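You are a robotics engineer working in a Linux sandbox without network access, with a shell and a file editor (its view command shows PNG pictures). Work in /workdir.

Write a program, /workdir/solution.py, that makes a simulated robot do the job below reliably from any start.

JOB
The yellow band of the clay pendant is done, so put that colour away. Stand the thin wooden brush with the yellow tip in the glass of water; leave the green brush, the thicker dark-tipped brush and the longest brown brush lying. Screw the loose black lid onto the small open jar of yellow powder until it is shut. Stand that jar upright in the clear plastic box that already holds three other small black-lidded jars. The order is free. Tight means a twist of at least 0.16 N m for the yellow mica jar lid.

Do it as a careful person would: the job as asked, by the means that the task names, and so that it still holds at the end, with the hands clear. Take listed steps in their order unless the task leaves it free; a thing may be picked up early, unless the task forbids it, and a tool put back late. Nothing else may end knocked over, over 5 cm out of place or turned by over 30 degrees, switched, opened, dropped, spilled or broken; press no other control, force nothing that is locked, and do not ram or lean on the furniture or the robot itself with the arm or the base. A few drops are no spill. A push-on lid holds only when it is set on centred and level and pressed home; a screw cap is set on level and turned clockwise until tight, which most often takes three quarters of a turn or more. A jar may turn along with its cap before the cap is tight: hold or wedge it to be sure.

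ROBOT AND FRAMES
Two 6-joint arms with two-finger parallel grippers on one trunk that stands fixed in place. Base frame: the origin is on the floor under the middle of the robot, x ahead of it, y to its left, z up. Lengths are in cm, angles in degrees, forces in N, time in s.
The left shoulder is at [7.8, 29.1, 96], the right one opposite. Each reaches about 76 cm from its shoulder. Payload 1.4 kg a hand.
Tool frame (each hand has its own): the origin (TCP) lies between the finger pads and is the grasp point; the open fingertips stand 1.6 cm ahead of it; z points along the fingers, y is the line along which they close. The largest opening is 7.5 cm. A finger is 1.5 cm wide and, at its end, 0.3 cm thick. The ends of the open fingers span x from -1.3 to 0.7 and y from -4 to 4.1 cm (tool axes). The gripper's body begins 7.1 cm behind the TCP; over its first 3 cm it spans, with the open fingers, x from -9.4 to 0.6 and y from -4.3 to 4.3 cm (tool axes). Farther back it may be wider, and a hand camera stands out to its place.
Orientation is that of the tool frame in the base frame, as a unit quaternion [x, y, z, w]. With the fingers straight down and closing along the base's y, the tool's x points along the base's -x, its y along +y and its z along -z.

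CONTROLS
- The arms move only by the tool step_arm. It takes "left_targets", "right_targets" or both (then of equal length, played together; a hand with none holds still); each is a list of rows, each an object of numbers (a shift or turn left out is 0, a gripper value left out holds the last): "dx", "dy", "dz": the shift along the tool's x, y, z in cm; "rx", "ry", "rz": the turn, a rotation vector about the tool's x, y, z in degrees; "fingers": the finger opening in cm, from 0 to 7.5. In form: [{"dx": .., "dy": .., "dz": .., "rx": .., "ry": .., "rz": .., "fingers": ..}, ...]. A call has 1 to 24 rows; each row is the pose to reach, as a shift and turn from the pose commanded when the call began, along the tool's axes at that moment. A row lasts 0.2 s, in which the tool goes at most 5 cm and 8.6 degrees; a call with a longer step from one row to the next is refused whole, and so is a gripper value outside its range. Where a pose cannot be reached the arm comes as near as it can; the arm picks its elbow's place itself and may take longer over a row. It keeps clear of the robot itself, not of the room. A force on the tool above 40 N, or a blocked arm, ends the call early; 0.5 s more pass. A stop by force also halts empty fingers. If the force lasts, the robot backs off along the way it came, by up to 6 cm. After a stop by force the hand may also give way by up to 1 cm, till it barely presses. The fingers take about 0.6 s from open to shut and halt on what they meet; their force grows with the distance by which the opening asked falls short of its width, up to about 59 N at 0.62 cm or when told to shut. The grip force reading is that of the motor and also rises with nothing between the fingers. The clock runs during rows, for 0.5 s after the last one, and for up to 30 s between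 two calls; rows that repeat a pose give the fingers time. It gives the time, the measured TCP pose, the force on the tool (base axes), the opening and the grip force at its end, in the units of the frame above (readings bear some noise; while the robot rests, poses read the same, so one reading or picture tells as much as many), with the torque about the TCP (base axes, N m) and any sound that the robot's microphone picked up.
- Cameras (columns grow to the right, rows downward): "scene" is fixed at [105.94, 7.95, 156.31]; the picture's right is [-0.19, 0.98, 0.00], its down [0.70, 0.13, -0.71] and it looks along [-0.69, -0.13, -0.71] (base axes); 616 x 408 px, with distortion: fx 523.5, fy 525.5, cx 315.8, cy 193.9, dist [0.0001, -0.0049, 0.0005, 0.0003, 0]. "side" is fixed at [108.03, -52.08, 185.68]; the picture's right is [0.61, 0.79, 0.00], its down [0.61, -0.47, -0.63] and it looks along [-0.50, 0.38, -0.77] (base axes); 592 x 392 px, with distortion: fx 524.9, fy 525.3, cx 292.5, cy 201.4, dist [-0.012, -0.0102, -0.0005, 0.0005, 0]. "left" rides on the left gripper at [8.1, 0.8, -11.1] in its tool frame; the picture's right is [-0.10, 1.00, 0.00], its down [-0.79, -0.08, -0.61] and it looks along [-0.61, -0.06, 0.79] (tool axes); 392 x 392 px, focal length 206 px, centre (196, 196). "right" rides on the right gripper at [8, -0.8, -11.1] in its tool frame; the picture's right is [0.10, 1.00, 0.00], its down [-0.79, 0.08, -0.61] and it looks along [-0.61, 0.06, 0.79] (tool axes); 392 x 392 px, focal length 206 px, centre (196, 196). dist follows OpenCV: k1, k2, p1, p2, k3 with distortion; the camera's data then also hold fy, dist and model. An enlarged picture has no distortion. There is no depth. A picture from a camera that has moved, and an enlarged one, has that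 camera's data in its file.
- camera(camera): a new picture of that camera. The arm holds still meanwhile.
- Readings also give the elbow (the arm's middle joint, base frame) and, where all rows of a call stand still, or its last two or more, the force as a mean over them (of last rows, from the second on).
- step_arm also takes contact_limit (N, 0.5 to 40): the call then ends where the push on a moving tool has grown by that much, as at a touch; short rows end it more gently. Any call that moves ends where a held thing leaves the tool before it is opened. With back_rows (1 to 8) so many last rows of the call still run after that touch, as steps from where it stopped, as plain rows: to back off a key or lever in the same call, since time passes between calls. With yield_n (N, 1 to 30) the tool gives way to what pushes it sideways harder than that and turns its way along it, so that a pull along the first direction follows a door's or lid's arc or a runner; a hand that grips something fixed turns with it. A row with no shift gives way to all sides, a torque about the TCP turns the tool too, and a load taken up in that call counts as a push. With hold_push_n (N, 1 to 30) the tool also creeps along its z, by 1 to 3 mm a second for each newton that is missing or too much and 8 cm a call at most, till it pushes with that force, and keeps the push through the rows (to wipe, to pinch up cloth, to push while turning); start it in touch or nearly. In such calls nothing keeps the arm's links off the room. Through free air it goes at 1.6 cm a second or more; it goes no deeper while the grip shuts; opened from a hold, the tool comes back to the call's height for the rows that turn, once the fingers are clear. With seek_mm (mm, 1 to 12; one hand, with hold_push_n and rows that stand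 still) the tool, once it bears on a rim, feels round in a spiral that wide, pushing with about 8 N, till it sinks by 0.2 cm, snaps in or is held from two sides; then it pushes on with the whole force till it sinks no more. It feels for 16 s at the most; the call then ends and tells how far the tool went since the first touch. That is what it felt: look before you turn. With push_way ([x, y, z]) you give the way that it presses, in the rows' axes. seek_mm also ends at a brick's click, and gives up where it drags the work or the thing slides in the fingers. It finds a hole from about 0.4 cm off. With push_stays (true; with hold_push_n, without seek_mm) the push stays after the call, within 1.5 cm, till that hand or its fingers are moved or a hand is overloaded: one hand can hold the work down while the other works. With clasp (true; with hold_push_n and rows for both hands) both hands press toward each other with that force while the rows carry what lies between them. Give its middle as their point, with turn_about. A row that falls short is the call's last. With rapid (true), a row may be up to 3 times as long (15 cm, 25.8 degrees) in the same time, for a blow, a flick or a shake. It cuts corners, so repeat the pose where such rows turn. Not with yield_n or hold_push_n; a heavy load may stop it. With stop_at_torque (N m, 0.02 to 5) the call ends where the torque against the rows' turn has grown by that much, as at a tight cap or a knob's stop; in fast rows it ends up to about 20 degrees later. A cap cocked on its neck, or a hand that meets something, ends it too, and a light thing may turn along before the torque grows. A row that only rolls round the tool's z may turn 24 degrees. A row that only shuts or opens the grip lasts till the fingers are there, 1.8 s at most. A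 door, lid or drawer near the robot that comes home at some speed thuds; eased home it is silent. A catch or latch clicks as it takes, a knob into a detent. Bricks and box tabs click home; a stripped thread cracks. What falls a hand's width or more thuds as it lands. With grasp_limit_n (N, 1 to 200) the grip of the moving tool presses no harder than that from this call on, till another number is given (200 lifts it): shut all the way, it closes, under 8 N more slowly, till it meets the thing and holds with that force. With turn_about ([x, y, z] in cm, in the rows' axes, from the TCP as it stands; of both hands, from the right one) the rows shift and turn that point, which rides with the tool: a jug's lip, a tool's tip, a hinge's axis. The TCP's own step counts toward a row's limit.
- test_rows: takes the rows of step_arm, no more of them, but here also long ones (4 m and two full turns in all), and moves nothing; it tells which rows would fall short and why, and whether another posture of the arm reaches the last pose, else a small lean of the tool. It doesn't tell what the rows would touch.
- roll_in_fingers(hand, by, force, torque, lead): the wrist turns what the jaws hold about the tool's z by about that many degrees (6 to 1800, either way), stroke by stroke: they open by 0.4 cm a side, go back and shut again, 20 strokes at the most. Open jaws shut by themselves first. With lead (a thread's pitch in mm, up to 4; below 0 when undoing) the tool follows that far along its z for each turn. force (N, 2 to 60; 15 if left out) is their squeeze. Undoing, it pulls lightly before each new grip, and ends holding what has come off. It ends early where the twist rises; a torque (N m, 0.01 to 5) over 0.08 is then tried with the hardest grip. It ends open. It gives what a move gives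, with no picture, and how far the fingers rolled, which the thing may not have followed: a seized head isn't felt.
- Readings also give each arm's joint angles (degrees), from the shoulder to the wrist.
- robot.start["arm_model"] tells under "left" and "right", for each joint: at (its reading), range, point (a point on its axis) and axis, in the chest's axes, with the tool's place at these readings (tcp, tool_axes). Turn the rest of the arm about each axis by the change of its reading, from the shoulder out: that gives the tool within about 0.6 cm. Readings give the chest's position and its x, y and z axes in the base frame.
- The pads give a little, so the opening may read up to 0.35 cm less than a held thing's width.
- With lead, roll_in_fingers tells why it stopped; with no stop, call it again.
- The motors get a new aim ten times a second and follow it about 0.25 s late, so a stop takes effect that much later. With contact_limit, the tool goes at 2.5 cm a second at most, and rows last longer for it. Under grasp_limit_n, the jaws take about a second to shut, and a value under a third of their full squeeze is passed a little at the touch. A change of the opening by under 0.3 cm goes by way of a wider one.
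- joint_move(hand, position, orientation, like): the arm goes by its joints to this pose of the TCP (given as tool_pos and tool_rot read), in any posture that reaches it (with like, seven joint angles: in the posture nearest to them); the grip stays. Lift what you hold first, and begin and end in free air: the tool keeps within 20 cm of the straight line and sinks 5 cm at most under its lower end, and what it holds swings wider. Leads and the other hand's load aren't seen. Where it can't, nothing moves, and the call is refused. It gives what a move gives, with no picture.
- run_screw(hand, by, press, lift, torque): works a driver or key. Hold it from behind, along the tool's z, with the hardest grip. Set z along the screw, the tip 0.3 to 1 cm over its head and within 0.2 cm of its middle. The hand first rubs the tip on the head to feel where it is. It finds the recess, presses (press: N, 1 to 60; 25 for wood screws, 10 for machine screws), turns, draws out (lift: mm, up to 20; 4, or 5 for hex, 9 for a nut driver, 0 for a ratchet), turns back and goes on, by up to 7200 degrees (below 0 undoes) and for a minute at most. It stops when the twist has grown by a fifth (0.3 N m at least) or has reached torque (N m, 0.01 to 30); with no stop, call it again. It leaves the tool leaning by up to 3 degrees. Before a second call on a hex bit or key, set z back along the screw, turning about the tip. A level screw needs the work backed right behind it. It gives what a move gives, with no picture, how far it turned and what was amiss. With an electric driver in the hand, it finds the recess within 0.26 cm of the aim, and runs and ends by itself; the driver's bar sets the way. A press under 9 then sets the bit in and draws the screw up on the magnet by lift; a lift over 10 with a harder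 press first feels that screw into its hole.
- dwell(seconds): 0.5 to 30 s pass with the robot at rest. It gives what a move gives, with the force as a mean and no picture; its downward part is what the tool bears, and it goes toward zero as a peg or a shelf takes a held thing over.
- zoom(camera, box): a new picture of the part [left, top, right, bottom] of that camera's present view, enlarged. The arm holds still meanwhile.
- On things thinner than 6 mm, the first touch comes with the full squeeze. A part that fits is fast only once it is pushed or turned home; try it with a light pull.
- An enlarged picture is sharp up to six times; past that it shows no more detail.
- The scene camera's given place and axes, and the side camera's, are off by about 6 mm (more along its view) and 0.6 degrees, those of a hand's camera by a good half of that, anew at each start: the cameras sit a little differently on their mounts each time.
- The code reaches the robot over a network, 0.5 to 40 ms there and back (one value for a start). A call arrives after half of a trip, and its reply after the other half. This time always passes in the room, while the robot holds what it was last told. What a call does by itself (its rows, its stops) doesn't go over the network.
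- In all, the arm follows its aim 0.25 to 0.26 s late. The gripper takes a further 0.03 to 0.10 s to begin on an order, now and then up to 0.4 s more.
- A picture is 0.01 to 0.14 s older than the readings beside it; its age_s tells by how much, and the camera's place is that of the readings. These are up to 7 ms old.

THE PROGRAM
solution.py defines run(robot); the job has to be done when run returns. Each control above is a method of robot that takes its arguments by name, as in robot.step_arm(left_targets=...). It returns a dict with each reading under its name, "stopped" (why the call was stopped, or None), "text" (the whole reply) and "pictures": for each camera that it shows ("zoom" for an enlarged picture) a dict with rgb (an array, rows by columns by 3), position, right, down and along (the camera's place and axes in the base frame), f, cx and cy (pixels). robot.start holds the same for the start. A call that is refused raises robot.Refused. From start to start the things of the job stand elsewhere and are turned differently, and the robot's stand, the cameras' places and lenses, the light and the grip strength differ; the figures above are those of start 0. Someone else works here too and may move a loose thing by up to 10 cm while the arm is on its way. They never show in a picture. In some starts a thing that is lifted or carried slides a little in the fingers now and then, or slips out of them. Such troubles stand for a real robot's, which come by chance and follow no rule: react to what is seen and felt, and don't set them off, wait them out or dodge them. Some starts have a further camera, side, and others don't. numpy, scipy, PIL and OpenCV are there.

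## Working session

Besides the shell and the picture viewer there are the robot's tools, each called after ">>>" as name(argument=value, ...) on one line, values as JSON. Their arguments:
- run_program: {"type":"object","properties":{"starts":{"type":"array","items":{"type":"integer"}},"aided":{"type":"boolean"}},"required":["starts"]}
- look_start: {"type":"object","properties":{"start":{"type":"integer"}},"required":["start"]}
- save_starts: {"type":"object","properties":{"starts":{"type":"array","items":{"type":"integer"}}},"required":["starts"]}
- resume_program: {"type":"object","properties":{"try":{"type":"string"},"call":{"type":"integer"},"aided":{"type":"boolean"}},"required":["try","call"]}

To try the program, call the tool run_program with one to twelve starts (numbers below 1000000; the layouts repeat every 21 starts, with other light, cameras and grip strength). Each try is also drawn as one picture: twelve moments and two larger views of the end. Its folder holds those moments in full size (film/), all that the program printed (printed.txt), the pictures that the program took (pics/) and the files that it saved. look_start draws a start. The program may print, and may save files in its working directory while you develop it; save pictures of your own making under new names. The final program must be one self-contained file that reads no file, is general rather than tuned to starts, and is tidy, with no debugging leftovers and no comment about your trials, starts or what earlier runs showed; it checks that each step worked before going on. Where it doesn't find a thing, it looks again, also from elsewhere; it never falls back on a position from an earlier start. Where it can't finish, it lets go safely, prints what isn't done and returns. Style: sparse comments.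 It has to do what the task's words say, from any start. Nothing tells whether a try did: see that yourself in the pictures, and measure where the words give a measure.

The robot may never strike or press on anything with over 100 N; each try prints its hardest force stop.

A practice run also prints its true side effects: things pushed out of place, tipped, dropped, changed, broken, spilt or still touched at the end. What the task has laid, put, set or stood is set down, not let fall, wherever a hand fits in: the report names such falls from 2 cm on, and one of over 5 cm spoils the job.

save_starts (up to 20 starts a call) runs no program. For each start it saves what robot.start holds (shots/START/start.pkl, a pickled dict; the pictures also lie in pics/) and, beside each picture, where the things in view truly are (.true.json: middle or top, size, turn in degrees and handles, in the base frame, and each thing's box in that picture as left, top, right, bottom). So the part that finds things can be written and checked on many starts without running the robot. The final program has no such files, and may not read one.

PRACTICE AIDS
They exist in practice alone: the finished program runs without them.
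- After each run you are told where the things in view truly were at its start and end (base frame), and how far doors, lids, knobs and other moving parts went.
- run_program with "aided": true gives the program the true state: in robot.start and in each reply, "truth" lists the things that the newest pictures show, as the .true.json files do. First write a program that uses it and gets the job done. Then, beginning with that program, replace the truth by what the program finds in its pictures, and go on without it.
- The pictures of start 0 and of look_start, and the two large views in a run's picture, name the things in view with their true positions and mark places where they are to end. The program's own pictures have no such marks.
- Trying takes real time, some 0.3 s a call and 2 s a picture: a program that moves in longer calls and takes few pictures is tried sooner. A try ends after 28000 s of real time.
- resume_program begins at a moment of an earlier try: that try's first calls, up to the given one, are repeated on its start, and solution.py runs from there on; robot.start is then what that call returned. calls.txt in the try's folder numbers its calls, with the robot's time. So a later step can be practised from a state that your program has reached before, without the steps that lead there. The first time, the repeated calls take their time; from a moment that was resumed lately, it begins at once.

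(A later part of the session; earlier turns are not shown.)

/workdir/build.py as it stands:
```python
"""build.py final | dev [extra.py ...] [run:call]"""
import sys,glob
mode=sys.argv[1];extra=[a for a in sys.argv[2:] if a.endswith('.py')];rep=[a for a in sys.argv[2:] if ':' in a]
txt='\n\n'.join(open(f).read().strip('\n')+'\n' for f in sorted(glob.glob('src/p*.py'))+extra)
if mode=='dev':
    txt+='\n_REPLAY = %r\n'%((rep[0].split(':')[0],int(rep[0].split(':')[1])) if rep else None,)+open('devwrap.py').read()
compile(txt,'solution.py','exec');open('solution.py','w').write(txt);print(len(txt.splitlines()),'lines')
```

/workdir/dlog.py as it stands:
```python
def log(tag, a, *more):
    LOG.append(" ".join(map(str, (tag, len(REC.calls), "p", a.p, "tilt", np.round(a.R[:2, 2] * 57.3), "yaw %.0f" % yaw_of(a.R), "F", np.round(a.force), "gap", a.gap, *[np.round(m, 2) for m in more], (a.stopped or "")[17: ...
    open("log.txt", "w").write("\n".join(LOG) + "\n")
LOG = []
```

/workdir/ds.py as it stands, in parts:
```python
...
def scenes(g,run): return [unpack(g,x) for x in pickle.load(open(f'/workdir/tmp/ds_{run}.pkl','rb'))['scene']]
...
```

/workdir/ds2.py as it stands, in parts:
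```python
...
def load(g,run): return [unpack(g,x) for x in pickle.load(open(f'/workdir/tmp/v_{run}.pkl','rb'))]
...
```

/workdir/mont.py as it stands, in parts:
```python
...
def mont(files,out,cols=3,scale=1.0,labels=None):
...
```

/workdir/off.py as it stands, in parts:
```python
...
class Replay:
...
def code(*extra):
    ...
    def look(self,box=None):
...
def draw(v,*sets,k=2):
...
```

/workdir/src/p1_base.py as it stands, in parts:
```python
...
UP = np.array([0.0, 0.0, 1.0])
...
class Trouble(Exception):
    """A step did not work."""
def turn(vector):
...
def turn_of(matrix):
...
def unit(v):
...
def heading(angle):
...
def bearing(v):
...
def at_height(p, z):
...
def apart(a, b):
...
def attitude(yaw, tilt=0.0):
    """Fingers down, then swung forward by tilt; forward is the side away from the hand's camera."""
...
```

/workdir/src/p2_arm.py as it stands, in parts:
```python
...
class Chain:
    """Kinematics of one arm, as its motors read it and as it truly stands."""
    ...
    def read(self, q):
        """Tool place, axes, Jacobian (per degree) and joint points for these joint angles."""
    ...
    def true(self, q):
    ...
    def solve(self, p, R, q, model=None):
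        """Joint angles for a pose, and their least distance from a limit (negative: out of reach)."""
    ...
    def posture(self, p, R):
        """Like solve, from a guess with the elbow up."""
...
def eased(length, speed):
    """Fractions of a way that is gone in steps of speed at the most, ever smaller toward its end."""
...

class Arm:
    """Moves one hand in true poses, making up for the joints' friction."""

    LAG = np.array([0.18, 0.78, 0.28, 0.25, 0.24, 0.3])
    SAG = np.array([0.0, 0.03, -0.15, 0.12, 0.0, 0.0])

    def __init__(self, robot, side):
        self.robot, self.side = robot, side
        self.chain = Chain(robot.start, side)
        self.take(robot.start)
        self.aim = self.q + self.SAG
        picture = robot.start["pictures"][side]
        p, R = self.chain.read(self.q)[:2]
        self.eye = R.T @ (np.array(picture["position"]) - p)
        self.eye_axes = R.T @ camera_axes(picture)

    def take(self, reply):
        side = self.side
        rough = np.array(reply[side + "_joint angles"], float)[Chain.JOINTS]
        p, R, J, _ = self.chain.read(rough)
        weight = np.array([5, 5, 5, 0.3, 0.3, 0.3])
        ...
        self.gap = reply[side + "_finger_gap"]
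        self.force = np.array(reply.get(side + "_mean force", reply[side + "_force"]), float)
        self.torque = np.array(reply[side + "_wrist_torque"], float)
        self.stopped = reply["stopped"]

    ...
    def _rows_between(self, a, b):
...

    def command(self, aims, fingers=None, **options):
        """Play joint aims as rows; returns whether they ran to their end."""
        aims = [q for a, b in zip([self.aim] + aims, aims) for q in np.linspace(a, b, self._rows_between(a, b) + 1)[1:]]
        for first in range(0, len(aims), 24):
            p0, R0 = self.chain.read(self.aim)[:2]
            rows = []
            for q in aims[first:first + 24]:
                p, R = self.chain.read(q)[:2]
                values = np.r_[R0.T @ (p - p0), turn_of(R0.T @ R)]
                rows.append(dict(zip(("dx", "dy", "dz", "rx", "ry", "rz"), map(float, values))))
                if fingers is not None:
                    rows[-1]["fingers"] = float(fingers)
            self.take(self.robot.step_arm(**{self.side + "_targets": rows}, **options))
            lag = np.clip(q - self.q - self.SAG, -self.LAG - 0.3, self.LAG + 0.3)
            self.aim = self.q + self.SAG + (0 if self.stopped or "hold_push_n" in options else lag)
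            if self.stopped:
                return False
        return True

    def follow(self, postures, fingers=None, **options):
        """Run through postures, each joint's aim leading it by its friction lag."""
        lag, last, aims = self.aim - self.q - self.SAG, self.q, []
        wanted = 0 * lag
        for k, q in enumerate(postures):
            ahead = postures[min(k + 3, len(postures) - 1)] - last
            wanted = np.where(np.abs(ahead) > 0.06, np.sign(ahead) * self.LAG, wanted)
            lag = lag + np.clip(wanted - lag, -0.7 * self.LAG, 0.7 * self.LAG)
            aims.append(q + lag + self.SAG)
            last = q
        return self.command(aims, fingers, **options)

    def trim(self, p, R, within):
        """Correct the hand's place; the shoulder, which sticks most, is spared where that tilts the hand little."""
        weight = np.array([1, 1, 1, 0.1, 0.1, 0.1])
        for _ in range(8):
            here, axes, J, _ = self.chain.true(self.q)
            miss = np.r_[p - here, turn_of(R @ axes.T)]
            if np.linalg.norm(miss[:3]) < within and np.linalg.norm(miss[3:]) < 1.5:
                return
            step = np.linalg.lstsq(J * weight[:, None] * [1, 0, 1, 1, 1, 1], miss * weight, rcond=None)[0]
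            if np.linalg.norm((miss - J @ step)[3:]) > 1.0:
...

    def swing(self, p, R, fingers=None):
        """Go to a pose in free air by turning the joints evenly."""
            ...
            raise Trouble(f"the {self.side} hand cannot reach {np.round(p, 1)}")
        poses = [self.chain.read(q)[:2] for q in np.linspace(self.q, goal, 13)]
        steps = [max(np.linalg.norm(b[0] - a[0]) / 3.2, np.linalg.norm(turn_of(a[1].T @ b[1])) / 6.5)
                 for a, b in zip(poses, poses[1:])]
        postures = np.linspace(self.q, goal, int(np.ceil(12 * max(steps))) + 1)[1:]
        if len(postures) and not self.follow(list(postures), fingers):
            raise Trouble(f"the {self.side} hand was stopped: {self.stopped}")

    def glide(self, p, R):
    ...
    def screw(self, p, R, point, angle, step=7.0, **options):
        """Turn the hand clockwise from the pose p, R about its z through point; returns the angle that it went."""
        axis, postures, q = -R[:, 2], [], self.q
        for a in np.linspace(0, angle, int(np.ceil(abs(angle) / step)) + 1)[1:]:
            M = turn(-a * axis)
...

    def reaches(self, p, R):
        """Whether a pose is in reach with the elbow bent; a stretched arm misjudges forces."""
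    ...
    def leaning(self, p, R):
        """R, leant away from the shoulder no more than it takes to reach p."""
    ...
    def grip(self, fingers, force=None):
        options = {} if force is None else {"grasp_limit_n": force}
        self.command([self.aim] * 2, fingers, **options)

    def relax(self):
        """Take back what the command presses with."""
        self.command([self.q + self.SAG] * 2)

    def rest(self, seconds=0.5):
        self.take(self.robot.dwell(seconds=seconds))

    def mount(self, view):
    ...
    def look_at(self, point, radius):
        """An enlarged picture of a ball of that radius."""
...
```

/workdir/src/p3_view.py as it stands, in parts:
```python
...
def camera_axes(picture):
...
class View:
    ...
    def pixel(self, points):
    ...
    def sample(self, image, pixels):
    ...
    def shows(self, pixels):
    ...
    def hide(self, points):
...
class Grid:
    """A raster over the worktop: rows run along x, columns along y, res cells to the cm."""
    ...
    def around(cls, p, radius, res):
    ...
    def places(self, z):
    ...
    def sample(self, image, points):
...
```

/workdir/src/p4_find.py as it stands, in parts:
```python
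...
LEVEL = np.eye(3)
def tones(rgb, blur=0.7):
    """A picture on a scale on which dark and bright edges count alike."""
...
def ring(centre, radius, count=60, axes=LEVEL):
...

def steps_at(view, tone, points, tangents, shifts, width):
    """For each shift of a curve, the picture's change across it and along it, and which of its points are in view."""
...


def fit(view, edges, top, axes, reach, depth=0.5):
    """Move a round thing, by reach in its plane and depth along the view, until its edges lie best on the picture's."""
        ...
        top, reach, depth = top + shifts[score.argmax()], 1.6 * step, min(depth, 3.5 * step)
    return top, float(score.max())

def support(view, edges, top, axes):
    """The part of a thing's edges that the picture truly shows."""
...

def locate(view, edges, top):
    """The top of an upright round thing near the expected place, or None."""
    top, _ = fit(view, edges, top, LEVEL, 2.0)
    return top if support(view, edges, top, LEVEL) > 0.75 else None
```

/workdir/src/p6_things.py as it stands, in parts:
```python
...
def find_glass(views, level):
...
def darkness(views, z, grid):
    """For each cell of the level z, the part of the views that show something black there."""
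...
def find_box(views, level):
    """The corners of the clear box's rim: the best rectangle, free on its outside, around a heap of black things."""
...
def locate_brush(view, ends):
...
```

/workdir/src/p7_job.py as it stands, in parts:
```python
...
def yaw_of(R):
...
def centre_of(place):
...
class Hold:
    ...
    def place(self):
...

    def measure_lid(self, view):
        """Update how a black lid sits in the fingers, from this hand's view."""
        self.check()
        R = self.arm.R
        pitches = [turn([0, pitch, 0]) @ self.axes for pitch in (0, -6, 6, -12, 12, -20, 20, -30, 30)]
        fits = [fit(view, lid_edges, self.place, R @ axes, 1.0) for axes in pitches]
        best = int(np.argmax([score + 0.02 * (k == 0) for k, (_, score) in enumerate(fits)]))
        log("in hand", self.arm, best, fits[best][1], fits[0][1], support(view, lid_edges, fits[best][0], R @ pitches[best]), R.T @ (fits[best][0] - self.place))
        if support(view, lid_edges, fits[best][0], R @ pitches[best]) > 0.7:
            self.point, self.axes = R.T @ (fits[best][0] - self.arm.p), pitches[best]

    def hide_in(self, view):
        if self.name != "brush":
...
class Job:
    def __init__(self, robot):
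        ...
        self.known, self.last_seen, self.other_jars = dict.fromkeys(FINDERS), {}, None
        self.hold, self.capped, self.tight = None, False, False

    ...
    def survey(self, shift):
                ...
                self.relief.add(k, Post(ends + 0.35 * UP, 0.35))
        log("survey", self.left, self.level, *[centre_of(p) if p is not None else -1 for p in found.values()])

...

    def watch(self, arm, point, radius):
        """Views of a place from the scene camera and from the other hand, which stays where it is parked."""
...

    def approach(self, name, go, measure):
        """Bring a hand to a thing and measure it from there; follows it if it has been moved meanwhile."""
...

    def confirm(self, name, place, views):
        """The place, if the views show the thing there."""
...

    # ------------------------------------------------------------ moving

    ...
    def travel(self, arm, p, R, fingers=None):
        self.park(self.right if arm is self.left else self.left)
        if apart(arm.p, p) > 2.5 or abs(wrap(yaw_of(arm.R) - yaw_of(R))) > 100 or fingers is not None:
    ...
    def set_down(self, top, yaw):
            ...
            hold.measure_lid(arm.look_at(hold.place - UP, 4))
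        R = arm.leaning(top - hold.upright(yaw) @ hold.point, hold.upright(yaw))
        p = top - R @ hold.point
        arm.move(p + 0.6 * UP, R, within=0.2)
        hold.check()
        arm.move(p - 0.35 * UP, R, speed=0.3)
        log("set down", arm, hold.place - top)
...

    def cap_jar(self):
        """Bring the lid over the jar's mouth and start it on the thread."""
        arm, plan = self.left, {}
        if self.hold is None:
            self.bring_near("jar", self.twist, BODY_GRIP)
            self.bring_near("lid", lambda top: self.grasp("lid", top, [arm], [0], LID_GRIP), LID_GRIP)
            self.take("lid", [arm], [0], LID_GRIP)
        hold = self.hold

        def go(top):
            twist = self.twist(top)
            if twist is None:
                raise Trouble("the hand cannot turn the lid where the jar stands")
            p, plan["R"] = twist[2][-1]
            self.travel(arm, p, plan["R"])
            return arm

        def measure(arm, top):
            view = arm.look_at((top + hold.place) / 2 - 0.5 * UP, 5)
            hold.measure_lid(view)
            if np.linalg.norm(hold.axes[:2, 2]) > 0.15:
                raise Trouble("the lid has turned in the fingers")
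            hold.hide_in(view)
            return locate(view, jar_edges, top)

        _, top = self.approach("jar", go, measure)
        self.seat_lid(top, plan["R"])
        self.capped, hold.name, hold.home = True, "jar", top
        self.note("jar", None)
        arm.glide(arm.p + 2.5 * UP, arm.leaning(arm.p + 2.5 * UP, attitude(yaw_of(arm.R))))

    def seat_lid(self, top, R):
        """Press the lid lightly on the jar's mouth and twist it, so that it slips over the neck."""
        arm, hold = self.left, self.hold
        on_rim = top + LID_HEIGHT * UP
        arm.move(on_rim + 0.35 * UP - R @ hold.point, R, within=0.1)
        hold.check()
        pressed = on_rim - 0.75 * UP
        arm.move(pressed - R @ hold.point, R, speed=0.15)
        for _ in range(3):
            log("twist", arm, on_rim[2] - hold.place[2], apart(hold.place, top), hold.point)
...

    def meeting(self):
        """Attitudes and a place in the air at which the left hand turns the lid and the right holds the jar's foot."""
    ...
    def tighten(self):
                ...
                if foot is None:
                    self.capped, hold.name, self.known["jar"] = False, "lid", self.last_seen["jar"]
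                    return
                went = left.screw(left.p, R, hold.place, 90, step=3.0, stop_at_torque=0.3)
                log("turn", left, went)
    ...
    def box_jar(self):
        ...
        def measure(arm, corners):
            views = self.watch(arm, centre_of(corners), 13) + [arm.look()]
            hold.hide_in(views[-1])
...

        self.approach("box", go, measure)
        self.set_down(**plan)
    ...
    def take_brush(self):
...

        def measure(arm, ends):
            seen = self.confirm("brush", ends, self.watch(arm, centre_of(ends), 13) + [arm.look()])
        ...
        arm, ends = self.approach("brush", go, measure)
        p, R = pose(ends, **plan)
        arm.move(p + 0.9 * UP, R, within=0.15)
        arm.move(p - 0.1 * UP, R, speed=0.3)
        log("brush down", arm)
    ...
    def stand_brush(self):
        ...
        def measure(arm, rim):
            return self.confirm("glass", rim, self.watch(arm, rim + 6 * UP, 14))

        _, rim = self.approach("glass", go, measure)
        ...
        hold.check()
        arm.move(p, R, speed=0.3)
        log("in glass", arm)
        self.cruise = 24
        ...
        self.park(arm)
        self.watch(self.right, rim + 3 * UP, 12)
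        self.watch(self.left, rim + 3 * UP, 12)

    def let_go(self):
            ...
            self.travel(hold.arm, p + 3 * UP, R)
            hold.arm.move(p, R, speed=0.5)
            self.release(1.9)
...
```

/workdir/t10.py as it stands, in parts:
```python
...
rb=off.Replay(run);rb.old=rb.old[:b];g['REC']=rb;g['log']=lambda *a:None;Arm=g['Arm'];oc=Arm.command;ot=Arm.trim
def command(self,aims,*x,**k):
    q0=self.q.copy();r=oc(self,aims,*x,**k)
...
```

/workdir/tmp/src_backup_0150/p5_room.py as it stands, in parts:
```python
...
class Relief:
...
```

View /workdir/tmp/m.png

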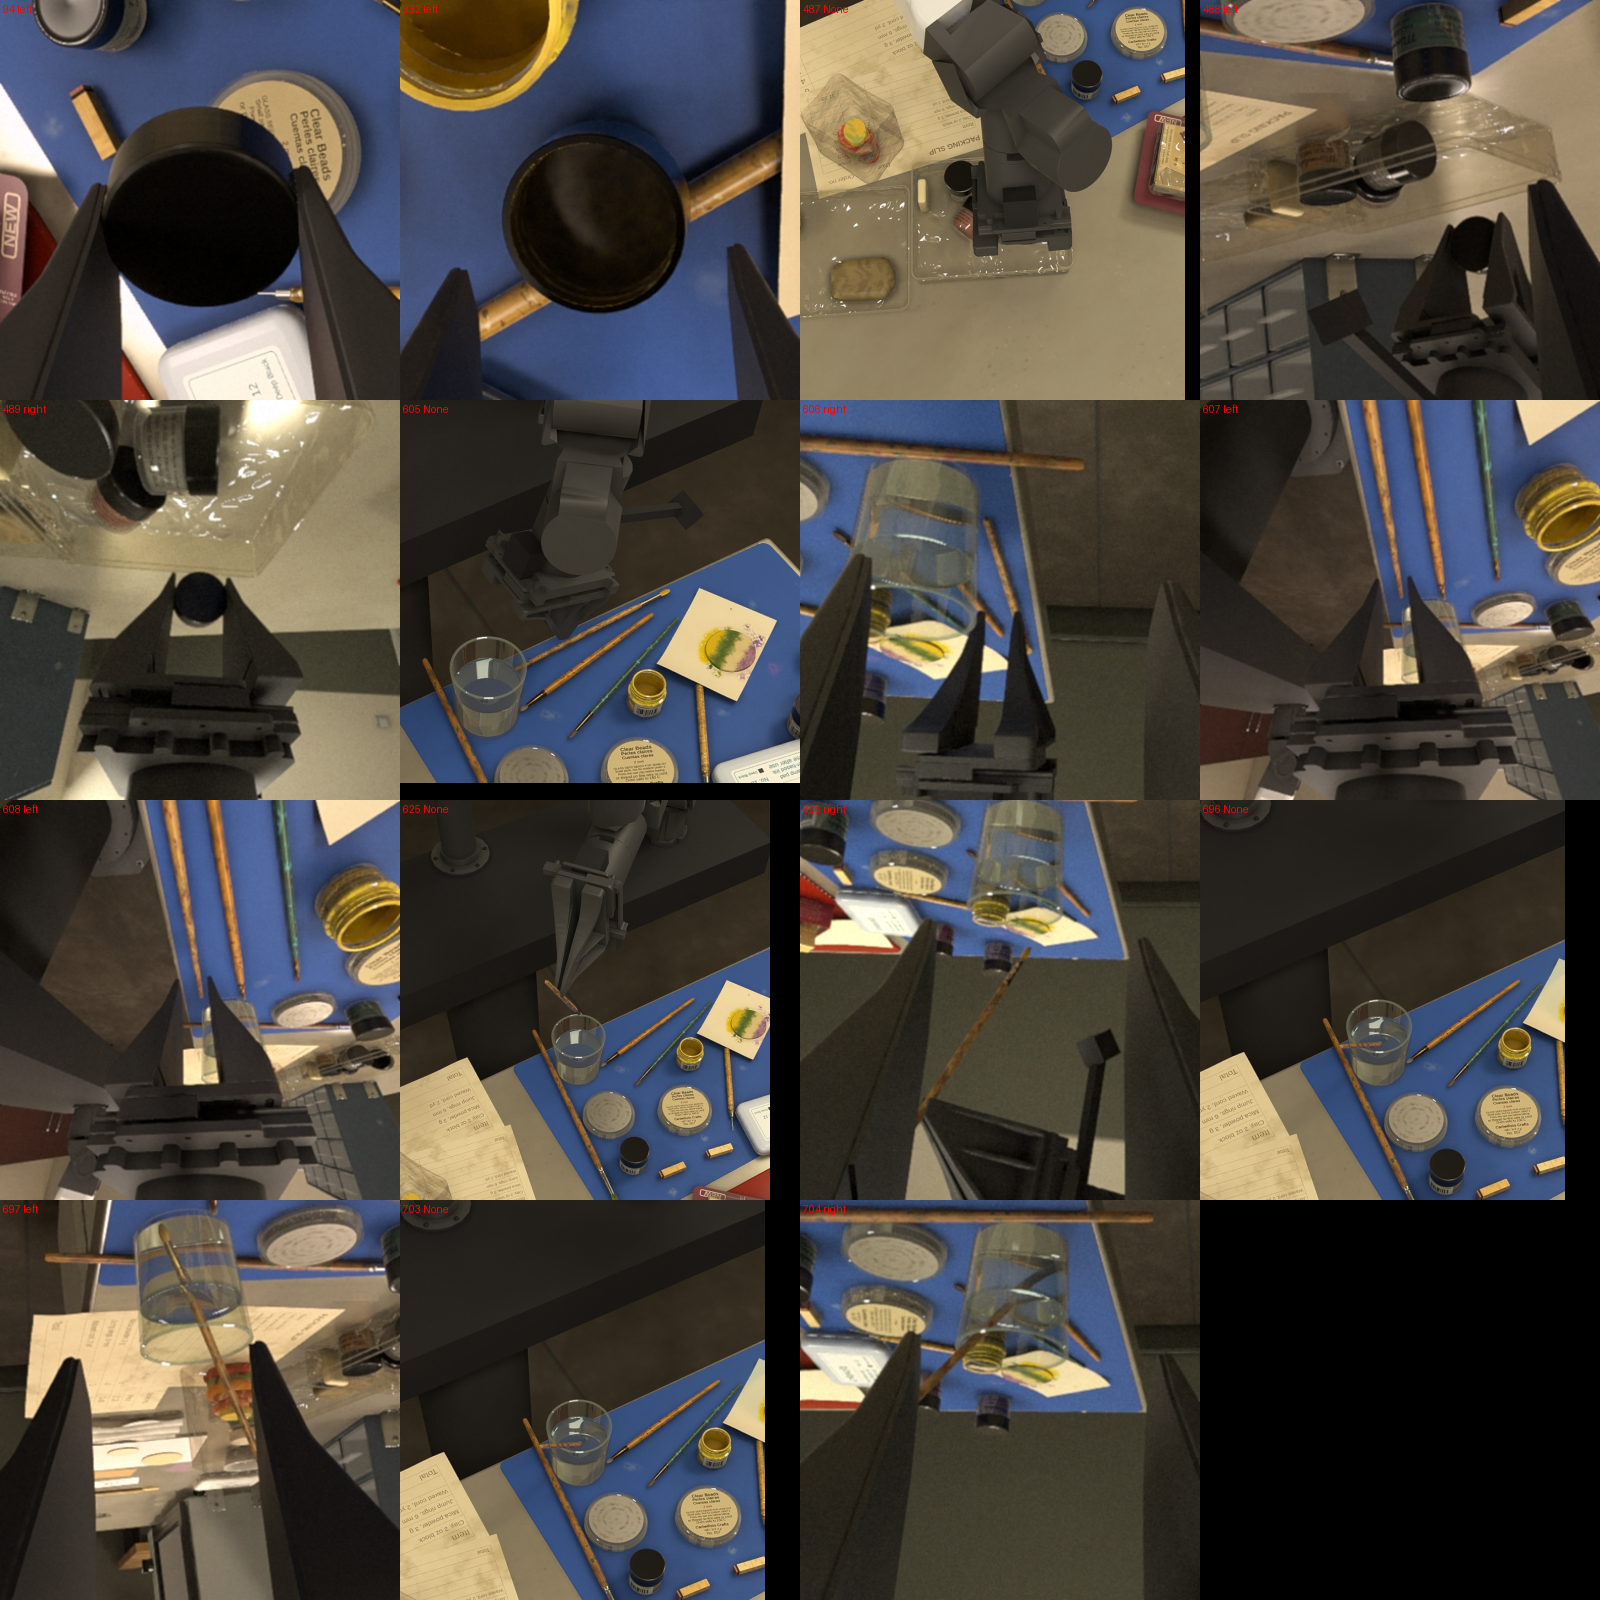

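```bash
cd /workdir
python3 - <<'EOF'
s=open('src/p2_arm.py').read()
a=s.index('class Arm:');b=s.index('    def take(self, reply)')
s=s[:a]+'''class Arm:
    """Moves one hand in true poses, making up for the joints' friction.

    The motors' aim is the posture goal plus a lead against friction. In free air the goal is set back to where the
    arm has got to after each move; in moves that press on something it is kept.
    """

    LAG = np.array([0.18, 0.75, 0.32, 0.27, 0.26, 0.3])

    def __init__(self, robot, side):
        self.robot, self.side = robot, side
        self.chain = Chain(robot.start, side)
        self.take(robot.start)
        self.goal, self.lead = self.q, np.zeros(6)
        picture = robot.start["pictures"][side]
        p, R = self.chain.read(self.q)[:2]
        self.eye = R.T @ (np.array(picture["position"]) - p)
        self.eye_axes = R.T @ camera_axes(picture)

'''+s[b:]
s=s.replace('''        self.force = np.array(reply.get(side + "_mean force", reply[side + "_force"]), float)
        self.torque = np.array(reply[side + "_wrist_torque"], float)
''','''        self.force = np.array(reply[side + "_force"], float)
''')
a=s.index('    def command(self');b=s.index('    def swing(self')
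s=s[:a]+'''    def command(self, aims, fingers=None, **options):
        """Play joint aims as rows; returns whether they ran to their end."""
        last = self.goal + self.lead
        aims = [q for a, b in zip([last] + aims, aims) for q in np.linspace(a, b, self._rows_between(a, b) + 1)[1:]]
        for first in range(0, len(aims), 24):
            p0, R0 = self.chain.read(last)[:2]
            rows = []
            for last in aims[first:first + 24]:
                p, R = self.chain.read(last)[:2]
                values = np.r_[R0.T @ (p - p0), turn_of(R0.T @ R)]
                rows.append(dict(zip(("dx", "dy", "dz", "rx", "ry", "rz"), map(float, values))))
                if fingers is not None:
                    rows[-1]["fingers"] = float(fingers)
            self.take(self.robot.step_arm(**{self.side + "_targets": rows}, **options))
            if self.stopped:
                self.goal, self.lead = self.q, np.zeros(6)
                return False
        return True

    def follow(self, postures, fingers=None, pressing=False, **options):
        """Run through postures, each joint's aim leading it by its friction lag."""
        lead, wanted, last, aims = self.lead, np.zeros(6), self.goal, []
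        for k, q in enumerate(postures):
            ahead = postures[min(k + 3, len(postures) - 1)] - last
            wanted = np.where(np.abs(ahead) > 0.06, np.sign(ahead) * self.LAG, wanted)
            lead = lead + np.clip(wanted - lead, -0.7 * self.LAG, 0.7 * self.LAG)
            aims.append(q + lead)
            last = q
        if self.command(aims, fingers, **options):
            self.goal = last if pressing else self.q
            self.lead = np.clip(aims[-1] - self.goal, -self.LAG - 0.06, self.LAG + 0.06)
        elif "stop_at_torque" not in options:
            raise Trouble(f"the {self.side} hand was stopped: {self.stopped}")

    def trim(self, p, R, within):
        """Correct the hand's place; the shoulder, which sticks most, is spared where that tilts the hand little."""
        weight, pushed = np.array([1, 1, 1, 0.1, 0.1, 0.1]), np.zeros(3)
        for _ in range(8):
            here, axes, J, _ = self.chain.true(self.q)
            miss = np.r_[p - here, turn_of(R @ axes.T)]
            if np.linalg.norm(miss[:3]) < within and np.linalg.norm(miss[3:]) < 1.5 or np.linalg.norm(pushed) > 1.2:
                return
            step = np.linalg.lstsq(J * weight[:, None] * [1, 0, 1, 1, 1, 1], miss * weight, rcond=None)[0]
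            if np.linalg.norm((miss - J @ step)[3:]) > 1.0:
                step = np.linalg.solve(J.T @ J + 1e-4 * np.eye(6), J.T @ miss)
            self.follow([self.q + s * step for s in (0.3, 0.55, 0.75, 0.85)])
            pushed += p - self.p

    def line(self, p, R, speed):
        """Postures along the straight way to a pose, slowing at its end; speed is in cm a row."""
        p0, R0 = self.chain.true(self.goal)[:2]
        swing = turn_of(R0.T @ R)
        postures, q = [], self.goal
        for s in eased(max(np.linalg.norm(p - p0), np.linalg.norm(swing) * max(speed / 6.5, 0.25)), speed):
            q, margin = self.chain.solve(p0 + s * (p - p0), R0 @ turn(s * swing), q)
            if margin < min(0.5, self.chain.margin(self.goal) - 0.5):
                raise Trouble(f"the {self.side} hand cannot reach {np.round(p, 1)}")
            postures.append(q)
        return postures

    def move(self, p, R, speed=2.0, within=None):
        """Go straight to a pose; with within (cm), correct until the hand is that near."""
        self.follow(self.line(p, R, speed))
        if within:
            self.trim(p, R, within)

    def press(self, p, R, speed=0.3):
        """Go slowly toward a pose that may lie a little beyond a touch."""
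        self.follow(self.line(p, R, speed), pressing=True)

'''+s[b:]
s=s.replace('''np.linspace(self.q, goal, 13)''','''np.linspace(self.goal, goal, 13)''')
s=s.replace('''        postures = np.linspace(self.q, goal, int(np.ceil(12 * max(steps))) + 1)[1:]
        if len(postures) and not self.follow(list(postures), fingers):
            raise Trouble(f"the {self.side} hand was stopped: {self.stopped}")
''','''        self.follow(list(np.linspace(self.goal, goal, int(12 * max(steps)) + 2)[1:]), fingers)
''')
s=s.replace("axis, postures, q = -R[:, 2], [], self.q","axis, postures, q = -R[:, 2], [], self.goal")
s=s.replace("for a in np.linspace(0, angle, int(np.ceil(abs(angle) / step)) + 1)[1:]:","for a in np.linspace(0, angle, int(abs(angle) / step) + 2)[1:]:")
s=s.replace("self.command([self.aim] * 2, fingers, **options)","self.command([self.goal + self.lead] * 2, fingers, **options)")
s=s.replace('''        self.command([self.q + self.SAG] * 2)

    def rest(self, seconds=0.5):
        self.take(self.robot.dwell(seconds=seconds))
''','''        self.command([self.q] * 2)
        self.goal, self.lead = self.q, np.zeros(6)
''')
open('src/p2_arm.py','w').write(s)

s=open('src/p4_find.py').read()
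s=s.replace('''def steps_at(''','''def rim_edges(view, top, axes):
    return ring(top, GLASS_RADIUS - 0.1, 90, axes)


def steps_at(''')
open('src/p4_find.py','w').write(s)
EOF
cat > t14.py <<'EOF'
import off,ds,ds2,numpy as np,cv2,sys
from mont import mont
g=off.code();globals().update({k:v for k,v in g.items() if not k.startswith('__')})
def dark_points(views,level,corners):
    grid=Grid.around(corners.mean(0),7,3)
    return np.concatenate([grid.places(z)[darkness(views,z,grid)>0.7] for z in level+np.arange(1,4.1,0.5)])
def dark_share(view,points):
    px=view.pixel(points);seen=view.shows(px);sh=view.rgb.max(2)
    return (view.sample(sh,px)[seen]<0.42*np.percentile(sh[view.mask>0],65)).mean(),seen.mean()
ims=[]
for run in ds.RUNS:
    views,level,T,close=ds.load(g,run);c=find_box(views,level);P=dark_points(views,level,c)
    for v in close:
        if v.f<300 and v.side=='right' and v.held is not None and apart(v.tool[0],c.mean(0))<9:
            print(run,len(P),np.array(dark_share(v,P)),*[f'{r}: {np.round(max(dark_share(v,P+r*heading(a))[0] for a in range(0,360,30)),2)}' for r in (0.5,1,2,3,5)])
            ims.append(off.draw(v,P,k=1))
    rim=find_glass(views,level)
    for v in ds.scenes(g,run):
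        for R in (3.15,3.3,3.45):
            e=lambda view,top,axes: ring(top,R,90,axes)
            p,s=fit(v,e,rim,LEVEL,2.0,0.0);f=[support(v,e,fit(v,e,rim+5*heading(a),LEVEL,2.0,0.0)[0],LEVEL) for a in range(0,360,60)]
            print('     glass',R,(p-rim)[:2],'%.2f sup %.2f false %.2f'%(s,support(v,e,p,LEVEL),max(f)),end='')
        print()
mont(ims,'tmp/m.png',3,1)
EOF
python3 t14.py 2>&1 | grep -v Warn
```

```text
  return (view.sample(sh,px)[seen]<0.42*np.percentile(sh[view.mask>0],65)).mean(),seen.mean()
  ret = ret.dtype.type(ret / rcount)
026_start0 565 [0.88 0.6 ] 0.5: 0.9 1: 0.84 2: 0.79 3: 0.78 5: 0.6
     glass 3.15 [0.18 0.06] 0.45 sup 0.96 false 0.64     glass 3.3 [-0.02  0.06] 0.46 sup 0.98 false 0.49     glass 3.45 [0.14 0.06] 0.57 sup 1.00 false 0.43
027_start1 380 [0.75 0.78] 0.5: 0.71 1: 0.64 2: 0.62 3: 0.47 5: 0.67
     glass 3.15 [0.3  0.12] 0.36 sup 0.79 false 0.63     glass 3.3 [ 0.24 -0.04] 0.40 sup 0.99 false 0.58     glass 3.45 [0.28 0.12] 0.40 sup 0.96 false 0.51
027_start2 306 [0.37 0.79] 0.5: 0.47 1: 0.51 2: 0.5 3: 0.62 5: 0.79
     glass 3.15 [0.24 0.  ] 0.48 sup 0.96 false 0.48     glass 3.3 [0.04 0.  ] 0.47 sup 0.92 false 0.46     glass 3.45 [0.18 0.  ] 0.54 sup 0.96 false 0.44
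027_start3 538 [0.76 0.78] 0.5: 0.87 1: 0.9 2: 0.73 3: 0.66 5: 0.64
     glass 3.15 [ 0.26 -0.18] 0.43 sup 0.94 false 0.60     glass 3.3 [ 0.14 -0.06] 0.45 sup 0.98 false 0.49     glass 3.45 [ 0.24 -0.16] 0.52 sup 0.98 false 0.46
027_start4 378 [0.78 0.85] 0.5: 0.8 1: 0.69 2: 0.58 3: 0.42 5: 0.67
     glass 3.15 [ 0.16 -0.04] 0.49 sup 0.96 false 0.63     glass 3.3 [-0.04 -0.06] 0.48 sup 0.99 false 0.48     glass 3.45 [ 0.1  -0.04] 0.58 sup 1.00 false 0.48
027_start5 315 [0.61 0.77] 0.5: 0.71 1: 0.69 2: 0.62 3: 0.49 5: 0.36
     glass 3.15 [ 0.22 -0.04] 0.47 sup 1.00 false 0.51     glass 3.3 [ 0.06 -0.06] 0.46 sup 0.99 false 0.36     glass 3.45 [ 0.2  -0.04] 0.51 sup 0.99 false 0.37
027_start6 295 [0.91 0.91] 0.5: 0.9 1: 0.88 2: 0.84 3: 0.76 5: 0.93
     glass 3.15 [0.08 0.02] 0.47 sup 0.96 false 0.52     glass 3.3 [0.06 0.16] 0.45 sup 0.93 false 0.44     glass 3.45 [0.06 0.  ] 0.51 sup 0.94 false 0.37
027_start7 314 [0.81 0.71] 0.5: 0.77 1: 0.72 2: 0.63 3: 0.4 5: 1.0
     glass 3.15 [ 0.18 -0.02] 0.44 sup 0.97 false 0.59     glass 3.3 [0.04 0.02] 0.45 sup 0.97 false 0.51     glass 3.45 [ 0.2  -0.04] 0.42 sup 0.97 false 0.39
027_start9 403 [0.56 0.8 ] 0.5: 0.62 1: 0.63 2: 0.55 3: 0.5 5: 0.48
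     glass 3.15 [0.06 0.04] 0.44 sup 0.92 false 0.58     glass 3.3 [ 0.04 -0.1 ] 0.46 sup 0.93 false 0.42     glass 3.45 [0.02 0.04] 0.52 sup 0.93 false 0.39
```

```bash
cd /workdir && sed -i 's/return ring(top, GLASS_RADIUS - 0.1, 90, axes)/return ring(top, GLASS_RADIUS, 90, axes)/' src/p4_find.py && cat > t15.py <<'EOF'
import off,ds,ds2,numpy as np,cv2,sys
from mont import mont
g=off.code();globals().update({k:v for k,v in g.items() if not k.startswith('__')})
ims=[]
for run in ds.RUNS:
    views,level,T,close=ds.load(g,run);c=find_box(views,level);rel=Relief(views,level)
    grid=Grid.around(c.mean(0),9,4)
    P=np.concatenate([grid.places(z).reshape(-1,3) for z in level+np.array([1,2,3.0])])
    D=np.concatenate([darkness(views,z,grid).ravel() for z in level+np.array([1,2,3.0])])
    ins=np.array([cv2.pointPolygonTest(np.float32(c[:,:2]),tuple(p[:2]),True)>-0.5 for p in P]);P,D=P[ins],D[ins]**2
    for v in close:
        if v.f<300 and v.side=='right' and v.held is not None and apart(v.tool[0],c.mean(0))<9:
            v.hide(np.concatenate([ring(v.held[0]-d*UP,1.9)[0] for d in (0,3.6)]))
            S=Grid.around(0*UP,6,2).places(0).reshape(-1,3);px=v.pixel(P+S[:,None]);w=v.shows(px)*1.0
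            o=-v.sample(tones(v.rgb.max(2),2),px);n=w.sum(1,keepdims=True)+1
            a=(o-(o*w).sum(1,keepdims=True)/n)*w;b=(D-(D*w).sum(1,keepdims=True)/n)*w
            ncc=(a*b).sum(1)/np.sqrt((a*a).sum(1)*((D-D.mean())**2).sum()+1e-6)
            r=np.linalg.norm(S,axis=1);print(run,S[ncc.argmax()][:2],'best %.2f at0 %.2f'%(ncc.max(),ncc[r<.1][0]),'far',np.array([ncc[(r>k)].max() for k in (1.4,1.9,2.9)]))
            ims.append(v.rgb)
mont(ims,'tmp/m.png',3,1)
EOF
python3 t15.py
```

```text
026_start0 [1.  0.5] best 0.62 at0 0.55 far [0.61 0.57 0.49]
027_start1 [0. 0.] best 0.60 at0 0.60 far [0.5  0.41 0.28]
027_start2 [1. 1.] best 0.54 at0 0.37 far [0.54 0.5  0.39]
027_start3 [1.  0.5] best 0.69 at0 0.52 far [0.66 0.63 0.53]
027_start4 [0.5 0. ] best 0.64 at0 0.60 far [0.6  0.55 0.43]
027_start5 [0.5 0. ] best 0.61 at0 0.58 far [0.59 0.57 0.44]
027_start6 [0. 0.] best 0.68 at0 0.68 far [0.56 0.48 0.32]
027_start7 [0.5 0. ] best 0.60 at0 0.58 far [0.55 0.49 0.33]
027_start9 [1. 0.] best 0.55 at0 0.51 far [0.54 0.51 0.41]
```

```bash
cd /workdir && python3 - <<'EOF'
s=open('src/p4_find.py').read()
s=s.replace('''def locate(view, edges, top):
    """The top of an upright round thing near the expected place, or None."""
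    top, _ = fit(view, edges, top, LEVEL, 2.0)
    return top if support(view, edges, top, LEVEL) > 0.75 else None
''','''def locate(view, edges, top, axes=LEVEL, reach=2.0, depth=0.5):
    """The top of a round thing near the expected place, or None."""
    top = fit(view, edges, top, axes, reach, depth)
    return top if support(view, edges, top, axes) > 0.75 else None


def likeness(before, now, centre):
    """How alike two views from about one viewpoint show the surroundings of a point."""
    plane = centre + np.arange(-4, 4, 0.1)[:, None, None] * before.R[:, 1] + np.arange(-8, 8, 0.1)[:, None] * before.R[:, 0]
    patches = [view.sample(tones(view.rgb), view.pixel(plane)) for view in (before, now)]
    before, now = (cv2.GaussianBlur(patch, (0, 0), 1.2) - cv2.GaussianBlur(patch, (0, 0), 5) for patch in patches)
    return float(cv2.matchTemplate(now, before[6:-6, 6:-6], cv2.TM_CCOEFF_NORMED).max())
''')
s=s.replace("def fit(view, edges, top, axes, reach, depth=0.5):","def fit(view, edges, top, axes, reach, depth):").replace("return top, float(score.max())","return top")
open('src/p4_find.py','w').write(s)

s=open('src/p7_job.py').read()
def sub(a,b,new):
    global s
    i=s.index(a);j=s.index(b,i);s=s[:i]+new+s[j:]
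def rep(a,b):
    global s
    assert s.count(a)==1,(a,s.count(a));s=s.replace(a,b)
sub('    def measure_lid','    def hide_in','''    def measure_lid(self, view):
        """Update where a black lid sits in the fingers, from this hand's view."""
        self.check()
        top = locate(view, lid_edges, self.place, self.arm.R @ self.axes, 1.0, 0.8)
        log("in hand", self.arm, -1 if top is None else self.arm.R.T @ (top - self.place))
        if top is not None:
            self.point = self.arm.R.T @ (top - self.arm.p)

''')
rep("self.hold, self.capped, self.tight = None, False, False","self.hold, self.capped, self.tight, self.box_views = None, False, False, {}")
rep('''        log("survey"''','''        if found["box"] is not None:
            for arm in self.arms:
                self.box_views[arm] = self.watch(arm, centre_of(found["box"]), 9)
                self.park(arm)
        log("survey"''')
sub('    def watch(','    def approach','''    def other(self, arm):
        return self.right if arm is self.left else self.left

    def watch(self, arm, point, radius):
        """An enlarged view of a place from an idle hand, which keeps well away from it."""
        yaw = np.clip(bearing(point - PARK[arm.side]), -80, 80)
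        p = at_height(PARK[arm.side] + np.clip(apart(point, PARK[arm.side]) - 38, 0, 15) * heading(yaw), self.level + 25)
        attitudes = [R for R in (attitude(yaw, tilt) for tilt in range(0, 85, 5)) if arm.reaches(p, R)]
        if attitudes:
            clear_of_fingers = turn([0, -12, 0]) @ UP
            self.rise(arm)
            arm.swing(p, max(attitudes, key=lambda R: R @ clear_of_fingers @ unit(point - p - R @ arm.eye)))
        return arm.look_at(point, radius)

''')
sub('    def confirm(','    # ------------------------------------------------------------ moving','')
rep("self.park(self.right if arm is self.left else self.left)","self.park(self.other(arm))")
rep("arm.move(p - 0.35 * UP, R, speed=0.3)","arm.press(p - 0.4 * UP, R)")
rep("        R = arm.leaning(top - hold.upright(yaw) @ hold.point, hold.upright(yaw))\n","        R = hold.upright(yaw)\n")
sub('    def cap_jar','    def meeting','''    def cap_jar(self):
        """Press the lid on the jar's mouth until the jar comes up with it."""
        arm, plan = self.left, {}
        if self.hold is None:
            self.bring_near("jar", self.twist, BODY_GRIP)
            self.bring_near("lid", lambda top: self.grasp("lid", top, [arm], [0], LID_GRIP), LID_GRIP)
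            self.take("lid", [arm], [0], LID_GRIP)
        hold = self.hold

        def go(top):
            twist = self.twist(top)
            if twist is None:
                raise Trouble("the hand cannot turn the lid where the jar stands")
            p, plan["R"] = twist[2][-1]
            self.travel(arm, p, plan["R"])
            return arm

        def measure(arm, top):
            view = arm.look_at((top + hold.place) / 2 - 0.5 * UP, 5)
            hold.measure_lid(view)
            hold.hide_in(view)
            return locate(view, jar_edges, top)

        for _ in range(6):
            _, top = self.approach("jar", go, measure)
            self.seat_lid(top, plan["R"])
            arm.move(at_height(arm.p, top[2] + 3.5), attitude(yaw_of(arm.R)), speed=1)
            self.note("jar", measure(go(top), top))
            if self.known["jar"] is None:
                self.capped, hold.name, hold.home = True, "jar", top
                return
        raise Trouble("the lid does not go onto the jar")

    def seat_lid(self, top, R):
        """Press the lid lightly on the jar's mouth and twist it, steering it to the middle, until it sinks."""
        arm, hold = self.left, self.hold
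        on_rim = top + LID_HEIGHT * UP
        arm.move(on_rim + 0.4 * UP - R @ hold.point, R, within=0.1)
        hold.check()
        aim = on_rim - 0.6 * UP
        arm.press(aim - R @ hold.point, R, speed=0.15)
        for _ in range(6):
            sunk = on_rim[2] - hold.place[2]
            log("twist", arm, sunk, (hold.place - top)[:2], (aim - top)[:2])
            aim = at_height(aim + 0.7 * (top - hold.place), on_rim[2] - np.clip(sunk, 0, 0.9) - 0.6)
            arm.screw(aim - R @ hold.point, R, aim, 15, step=3.0, pressing=True)
            R = turn([0, 0, -15]) @ R
            if sunk > 0.65:
                break
        log("seated", arm, on_rim[2] - hold.place[2], (hold.place - top)[:2])

''')
rep('''        if np.linalg.norm(hold.axes[:2, 2]) > 0.15:
            raise Trouble("the lid has turned in the fingers")
        foot''','''        foot''')
rep('''self.capped, hold.name, self.known["jar"] = False, "lid", self.last_seen["jar"]''','''self.capped, hold.name = False, "lid"''')
rep("step=3.0, stop_at_torque=0.3)","step=3.0, pressing=True, stop_at_torque=0.3)")
sub('''            views = self.watch(arm, centre_of(corners), 13)''','''        self.approach("box"''','''            idle, centre = self.other(arm), centre_of(corners)
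            like = likeness(self.box_views[idle], self.watch(idle, centre, 9), centre - 1.5 * UP)
            log("box likeness", arm, like)
            return corners if like > 0.5 else None

''')
sub('''        def measure(arm, ends):''','''        p, R = pose(ends, **plan)''','''        arm, ends = self.approach("brush", go, lambda arm, ends: locate_brush(arm.look(), ends))
''')
rep("arm.move(p - 0.1 * UP, R, speed=0.3)","arm.press(p - 0.15 * UP, R)")
rep('''            return self.confirm("glass", rim, self.watch(arm, rim + 6 * UP, 14))
''','''            self.watch(self.other(arm), hold.place + 5 * arm.R @ hold.axes[:, 0], 9)
            return locate(self.overhead.look_at(rim, 6, height=8), rim_edges, rim, depth=0)
''')
rep("        arm.move(p, R, speed=0.3)\n","        arm.press(p, R)\n")
rep('''        self.watch(self.right, rim + 3 * UP, 12)
        self.watch(self.left, rim + 3 * UP, 12)
''','''        self.watch(self.right, rim + 3 * UP, 11)
        self.watch(self.left, rim + 3 * UP, 11)
''')
rep("hold.arm.move(p, R, speed=0.5)","hold.arm.press(p, R)")
open('src/p7_job.py','w').write(s)
EOF
cat > t16.py <<'EOF'
import off,numpy as np
g=off.code();globals().update({k:v for k,v in g.items() if not k.startswith('__')})
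rb=off.Replay('026_start0');J=Job(rb)
for arm in J.arms:
    print(arm.chain.limits.T)
    for point in ([64,-15.6,83.6],[59,-20.6,83.6],[39.5,3,95],[34.5,-2,95],[39.5,3,90]):
        point=np.array(point);yaw = np.clip(bearing(point - PARK[arm.side]), -80, 80)
        p = at_height(PARK[arm.side] + np.clip(apart(point, PARK[arm.side]) - 38, 0, 15) * heading(yaw), 105)
        ts=[t for t in range(0,85,5) if arm.reaches(p,attitude(yaw,t))];c=turn([0,-12,0])@UP
        print(arm.side,point,p,round(yaw),ts[:1],ts[-1:],max(ts,key=lambda t:attitude(yaw,t)@c@unit(point-p-attitude(yaw,t)@arm.eye)) if ts else None)
for z in (100,104):
    print([ (t,J.left.reaches(at_height(PARK['left'],z),attitude(0,t))) for t in (0,5,10)])
EOF
python3 t16.py && python3 build.py dev dlog.py
```

```text
[[-148.  -88.    2.  -88.    2. -118.]
 [ 173.  118.  175.   88.  178.  118.]]
left [ 64.  -15.6  83.6] [ 35.6   18.48 105.  ] -50 [15] [80] 60
left [ 59.  -20.6  83.6] [ 34.19  17.44 105.  ] -57 [10] [80] 60
left [39.5  3.  95. ] [ 26.  30. 105.] -63 [] [] None
left [34.5 -2.  95. ] [ 26.  30. 105.] -75 [] [] None
left [39.5  3.  90. ] [ 26.  30. 105.] -63 [] [] None
[[-148.  -88.    2.  -88.    2. -118.]
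 [ 173.  118.  175.   88.  178.  118.]]
right [ 64.  -15.6  83.6] [ 28.47 -29.07 105.  ] 21 [10] [80] 55
right [ 59.  -20.6  83.6] [ 26. -30. 105.] 16 [10] [80] 55
right [39.5  3.  95. ] [ 26. -30. 105.] 68 [] [] None
right [34.5 -2.  95. ] [ 26. -30. 105.] 73 [] [] None
right [39.5  3.  90. ] [ 26. -30. 105.] 68 [] [] None
[(0, np.True_), (5, np.True_), (10, np.True_)]
[(0, False), (5, False), (10, np.True_)]
1693 lines
```

```bash
cd /workdir && python3 - <<'EOF'
s=open('src/p7_job.py').read()
def sub(a,b,new):
    global s
    i=s.index(a);j=s.index(b,i);s=s[:i]+new+s[j:]
sub('    def watch(','    def approach','''    def watch(self, arm, point, radius):
        """An enlarged view of a place from an idle hand, which keeps to its own side and well away from it."""
        side, clear_of_fingers = np.sign(PARK[arm.side][1]), turn([0, -12, 0]) @ UP
        spots = [np.array([x, side * y, self.level + 25]) for x in (34, 40, 46) for y in (18, 25, 32, 39)]
        for p in sorted(spots, key=lambda p: apart(p, point)):
            R = max((attitude(bearing(point - p), tilt) for tilt in range(10, 80, 5)),
                    key=lambda R: R @ clear_of_fingers @ unit(point - p - R @ arm.eye))
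            if apart(p, point) > 30 and arm.reaches(p, R):
                self.rise(arm)
                arm.swing(p, R)
                break
        return arm.look_at(point, radius)

''')
open('src/p7_job.py','w').write(s)
EOF
cat > t16.py <<'EOF'
import off,numpy as np
g=off.code();globals().update({k:v for k,v in g.items() if not k.startswith('__')})
rb=off.Replay('026_start0');J=Job(rb)
for arm in J.arms:
    arm.swing=lambda p,R:print(arm.side,point,p,round(yaw_of(R)),round(np.degrees(np.arccos(-R[2,2]))),arm.chain.posture(p,R)[0],arm.chain.true(arm.chain.posture(p,R)[0])[3][2]);arm.look_at=lambda *a:None
    for point in ([64,-15.6,83.6],[59,-20.6,83.6],[39.5,3,95],[34.5,-2,95],[39.5,-2,90]):
        point=np.array(point);J.watch(arm,point,9)
EOF
python3 t16.py && python3 build.py dev dlog.py
```

```text
left [ 64.  -15.6  83.6] [ 46.  18. 105.] -62 55 [  3.64   7.14  92.07  43.46  45.77 -42.75] [ 11.23  29.67 122.06]
left [ 59.  -20.6  83.6] [ 46.  18. 105.] -71 55 [  2.32  13.48  82.99  56.25  39.95 -56.29] [ 14.11  29.67 121.54]
right [ 64.  -15.6  83.6] [ 34. -18. 105.] 5 50 [ 31.69 -24.39 118.51  38.75 110.48  18.22] [ -1.61 -34.68 119.91]
right [ 59.  -20.6  83.6] [ 34. -39. 105.] 36 50 [-36.55  -9.49 103.8   66.21  42.8  -64.43] [  4.07 -28.6  121.9 ]
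1695 lines
```

```bash
cd /workdir && cat > t16.py <<'EOF'
import off,numpy as np
g=off.code();globals().update({k:v for k,v in g.items() if not k.startswith('__')})
rb=off.Replay('026_start0');J=Job(rb);c=turn([0,-12,0])@UP
for arm in J.arms:
  side=np.sign(PARK[arm.side][1])
  for point in ([39.5,3,95],[34.5,-2,95]):
    point=np.array(point)
    for z in (98,105,112):
      s=''
      for x in (16,22,28,34,40,46):
        for y in (12,18,25,32):
            p=np.array([x,side*y,z],float)
            if apart(p,point)<24: continue
            for dy in (0,20,35):
                R = max((attitude(bearing(point - p)+side*dy, tilt) for tilt in range(10, 90, 5)),key=lambda R: R @ c @ unit(point - p - R @ arm.eye))
                if arm.reaches(p,R): s+=f' {x},{y}:{dy}';break
      print(arm.side,point,z,s)
p=np.array([34,-32,105.]);print(J.right.chain.posture(p,attitude(90,60)),J.right.chain.posture(p,attitude(60,60)),J.right.chain.posture(p,attitude(60,40)))
EOF
python3 t16.py
```

```text
left [39.5  3.  95. ] 98  16,12:0 22,25:20 28,25:20 28,32:35 34,32:35 40,32:35 46,32:35
left [39.5  3.  95. ] 105  16,12:0 16,18:0 16,25:35 22,25:20 28,25:0 28,32:35 34,32:20 40,32:35 46,32:35
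left [39.5  3.  95. ] 112  16,12:0 16,18:0 22,25:20 28,25:20 28,32:35 34,32:35
left [34.5 -2.  95. ] 98  22,25:35 28,25:20 28,32:35 34,25:35 34,32:35 40,25:35 40,32:35 46,25:35
left [34.5 -2.  95. ] 105  16,18:0 16,25:35 22,25:20 28,25:20 28,32:35 34,25:20 34,32:35 40,25:35 40,32:35 46,25:35
left [34.5 -2.  95. ] 112  16,18:0 22,25:20 28,25:20 34,25:35 40,25:35
right [39.5  3.  95. ] 98  16,12:0 22,18:35 22,25:20 28,25:20 28,32:35 34,25:20 34,32:35 40,25:20 40,32:35 46,25:35 46,32:35
right [39.5  3.  95. ] 105  16,12:0 16,18:0 16,25:35 22,18:0 22,25:20 28,25:20 28,32:35 34,25:20 34,32:35 40,25:20 40,32:35 46,25:35 46,32:35
right [39.5  3.  95. ] 112  16,12:0 16,18:0 16,25:20 22,18:0 22,25:20 28,25:20 28,32:35 34,25:20 34,32:35 40,25:35 40,32:35
right [34.5 -2.  95. ] 98  28,32:35 34,32:35
right [34.5 -2.  95. ] 105  16,18:0 16,25:35 22,25:20 28,32:35 34,32:35 40,32:35
right [34.5 -2.  95. ] 112  16,18:0 22,25:20
(array([ -26.85,   19.63,   79.06,  119.69,   39.29, -135.36]), -31.686331221410327) (array([-29.79,  -4.07, 102.53,  81.2 ,  29.82, -89.59]), 6.800527559314446) (array([-18.86,  -4.32,  95.05,  79.98,  50.79, -75.59]), 8.020337537511793)
```

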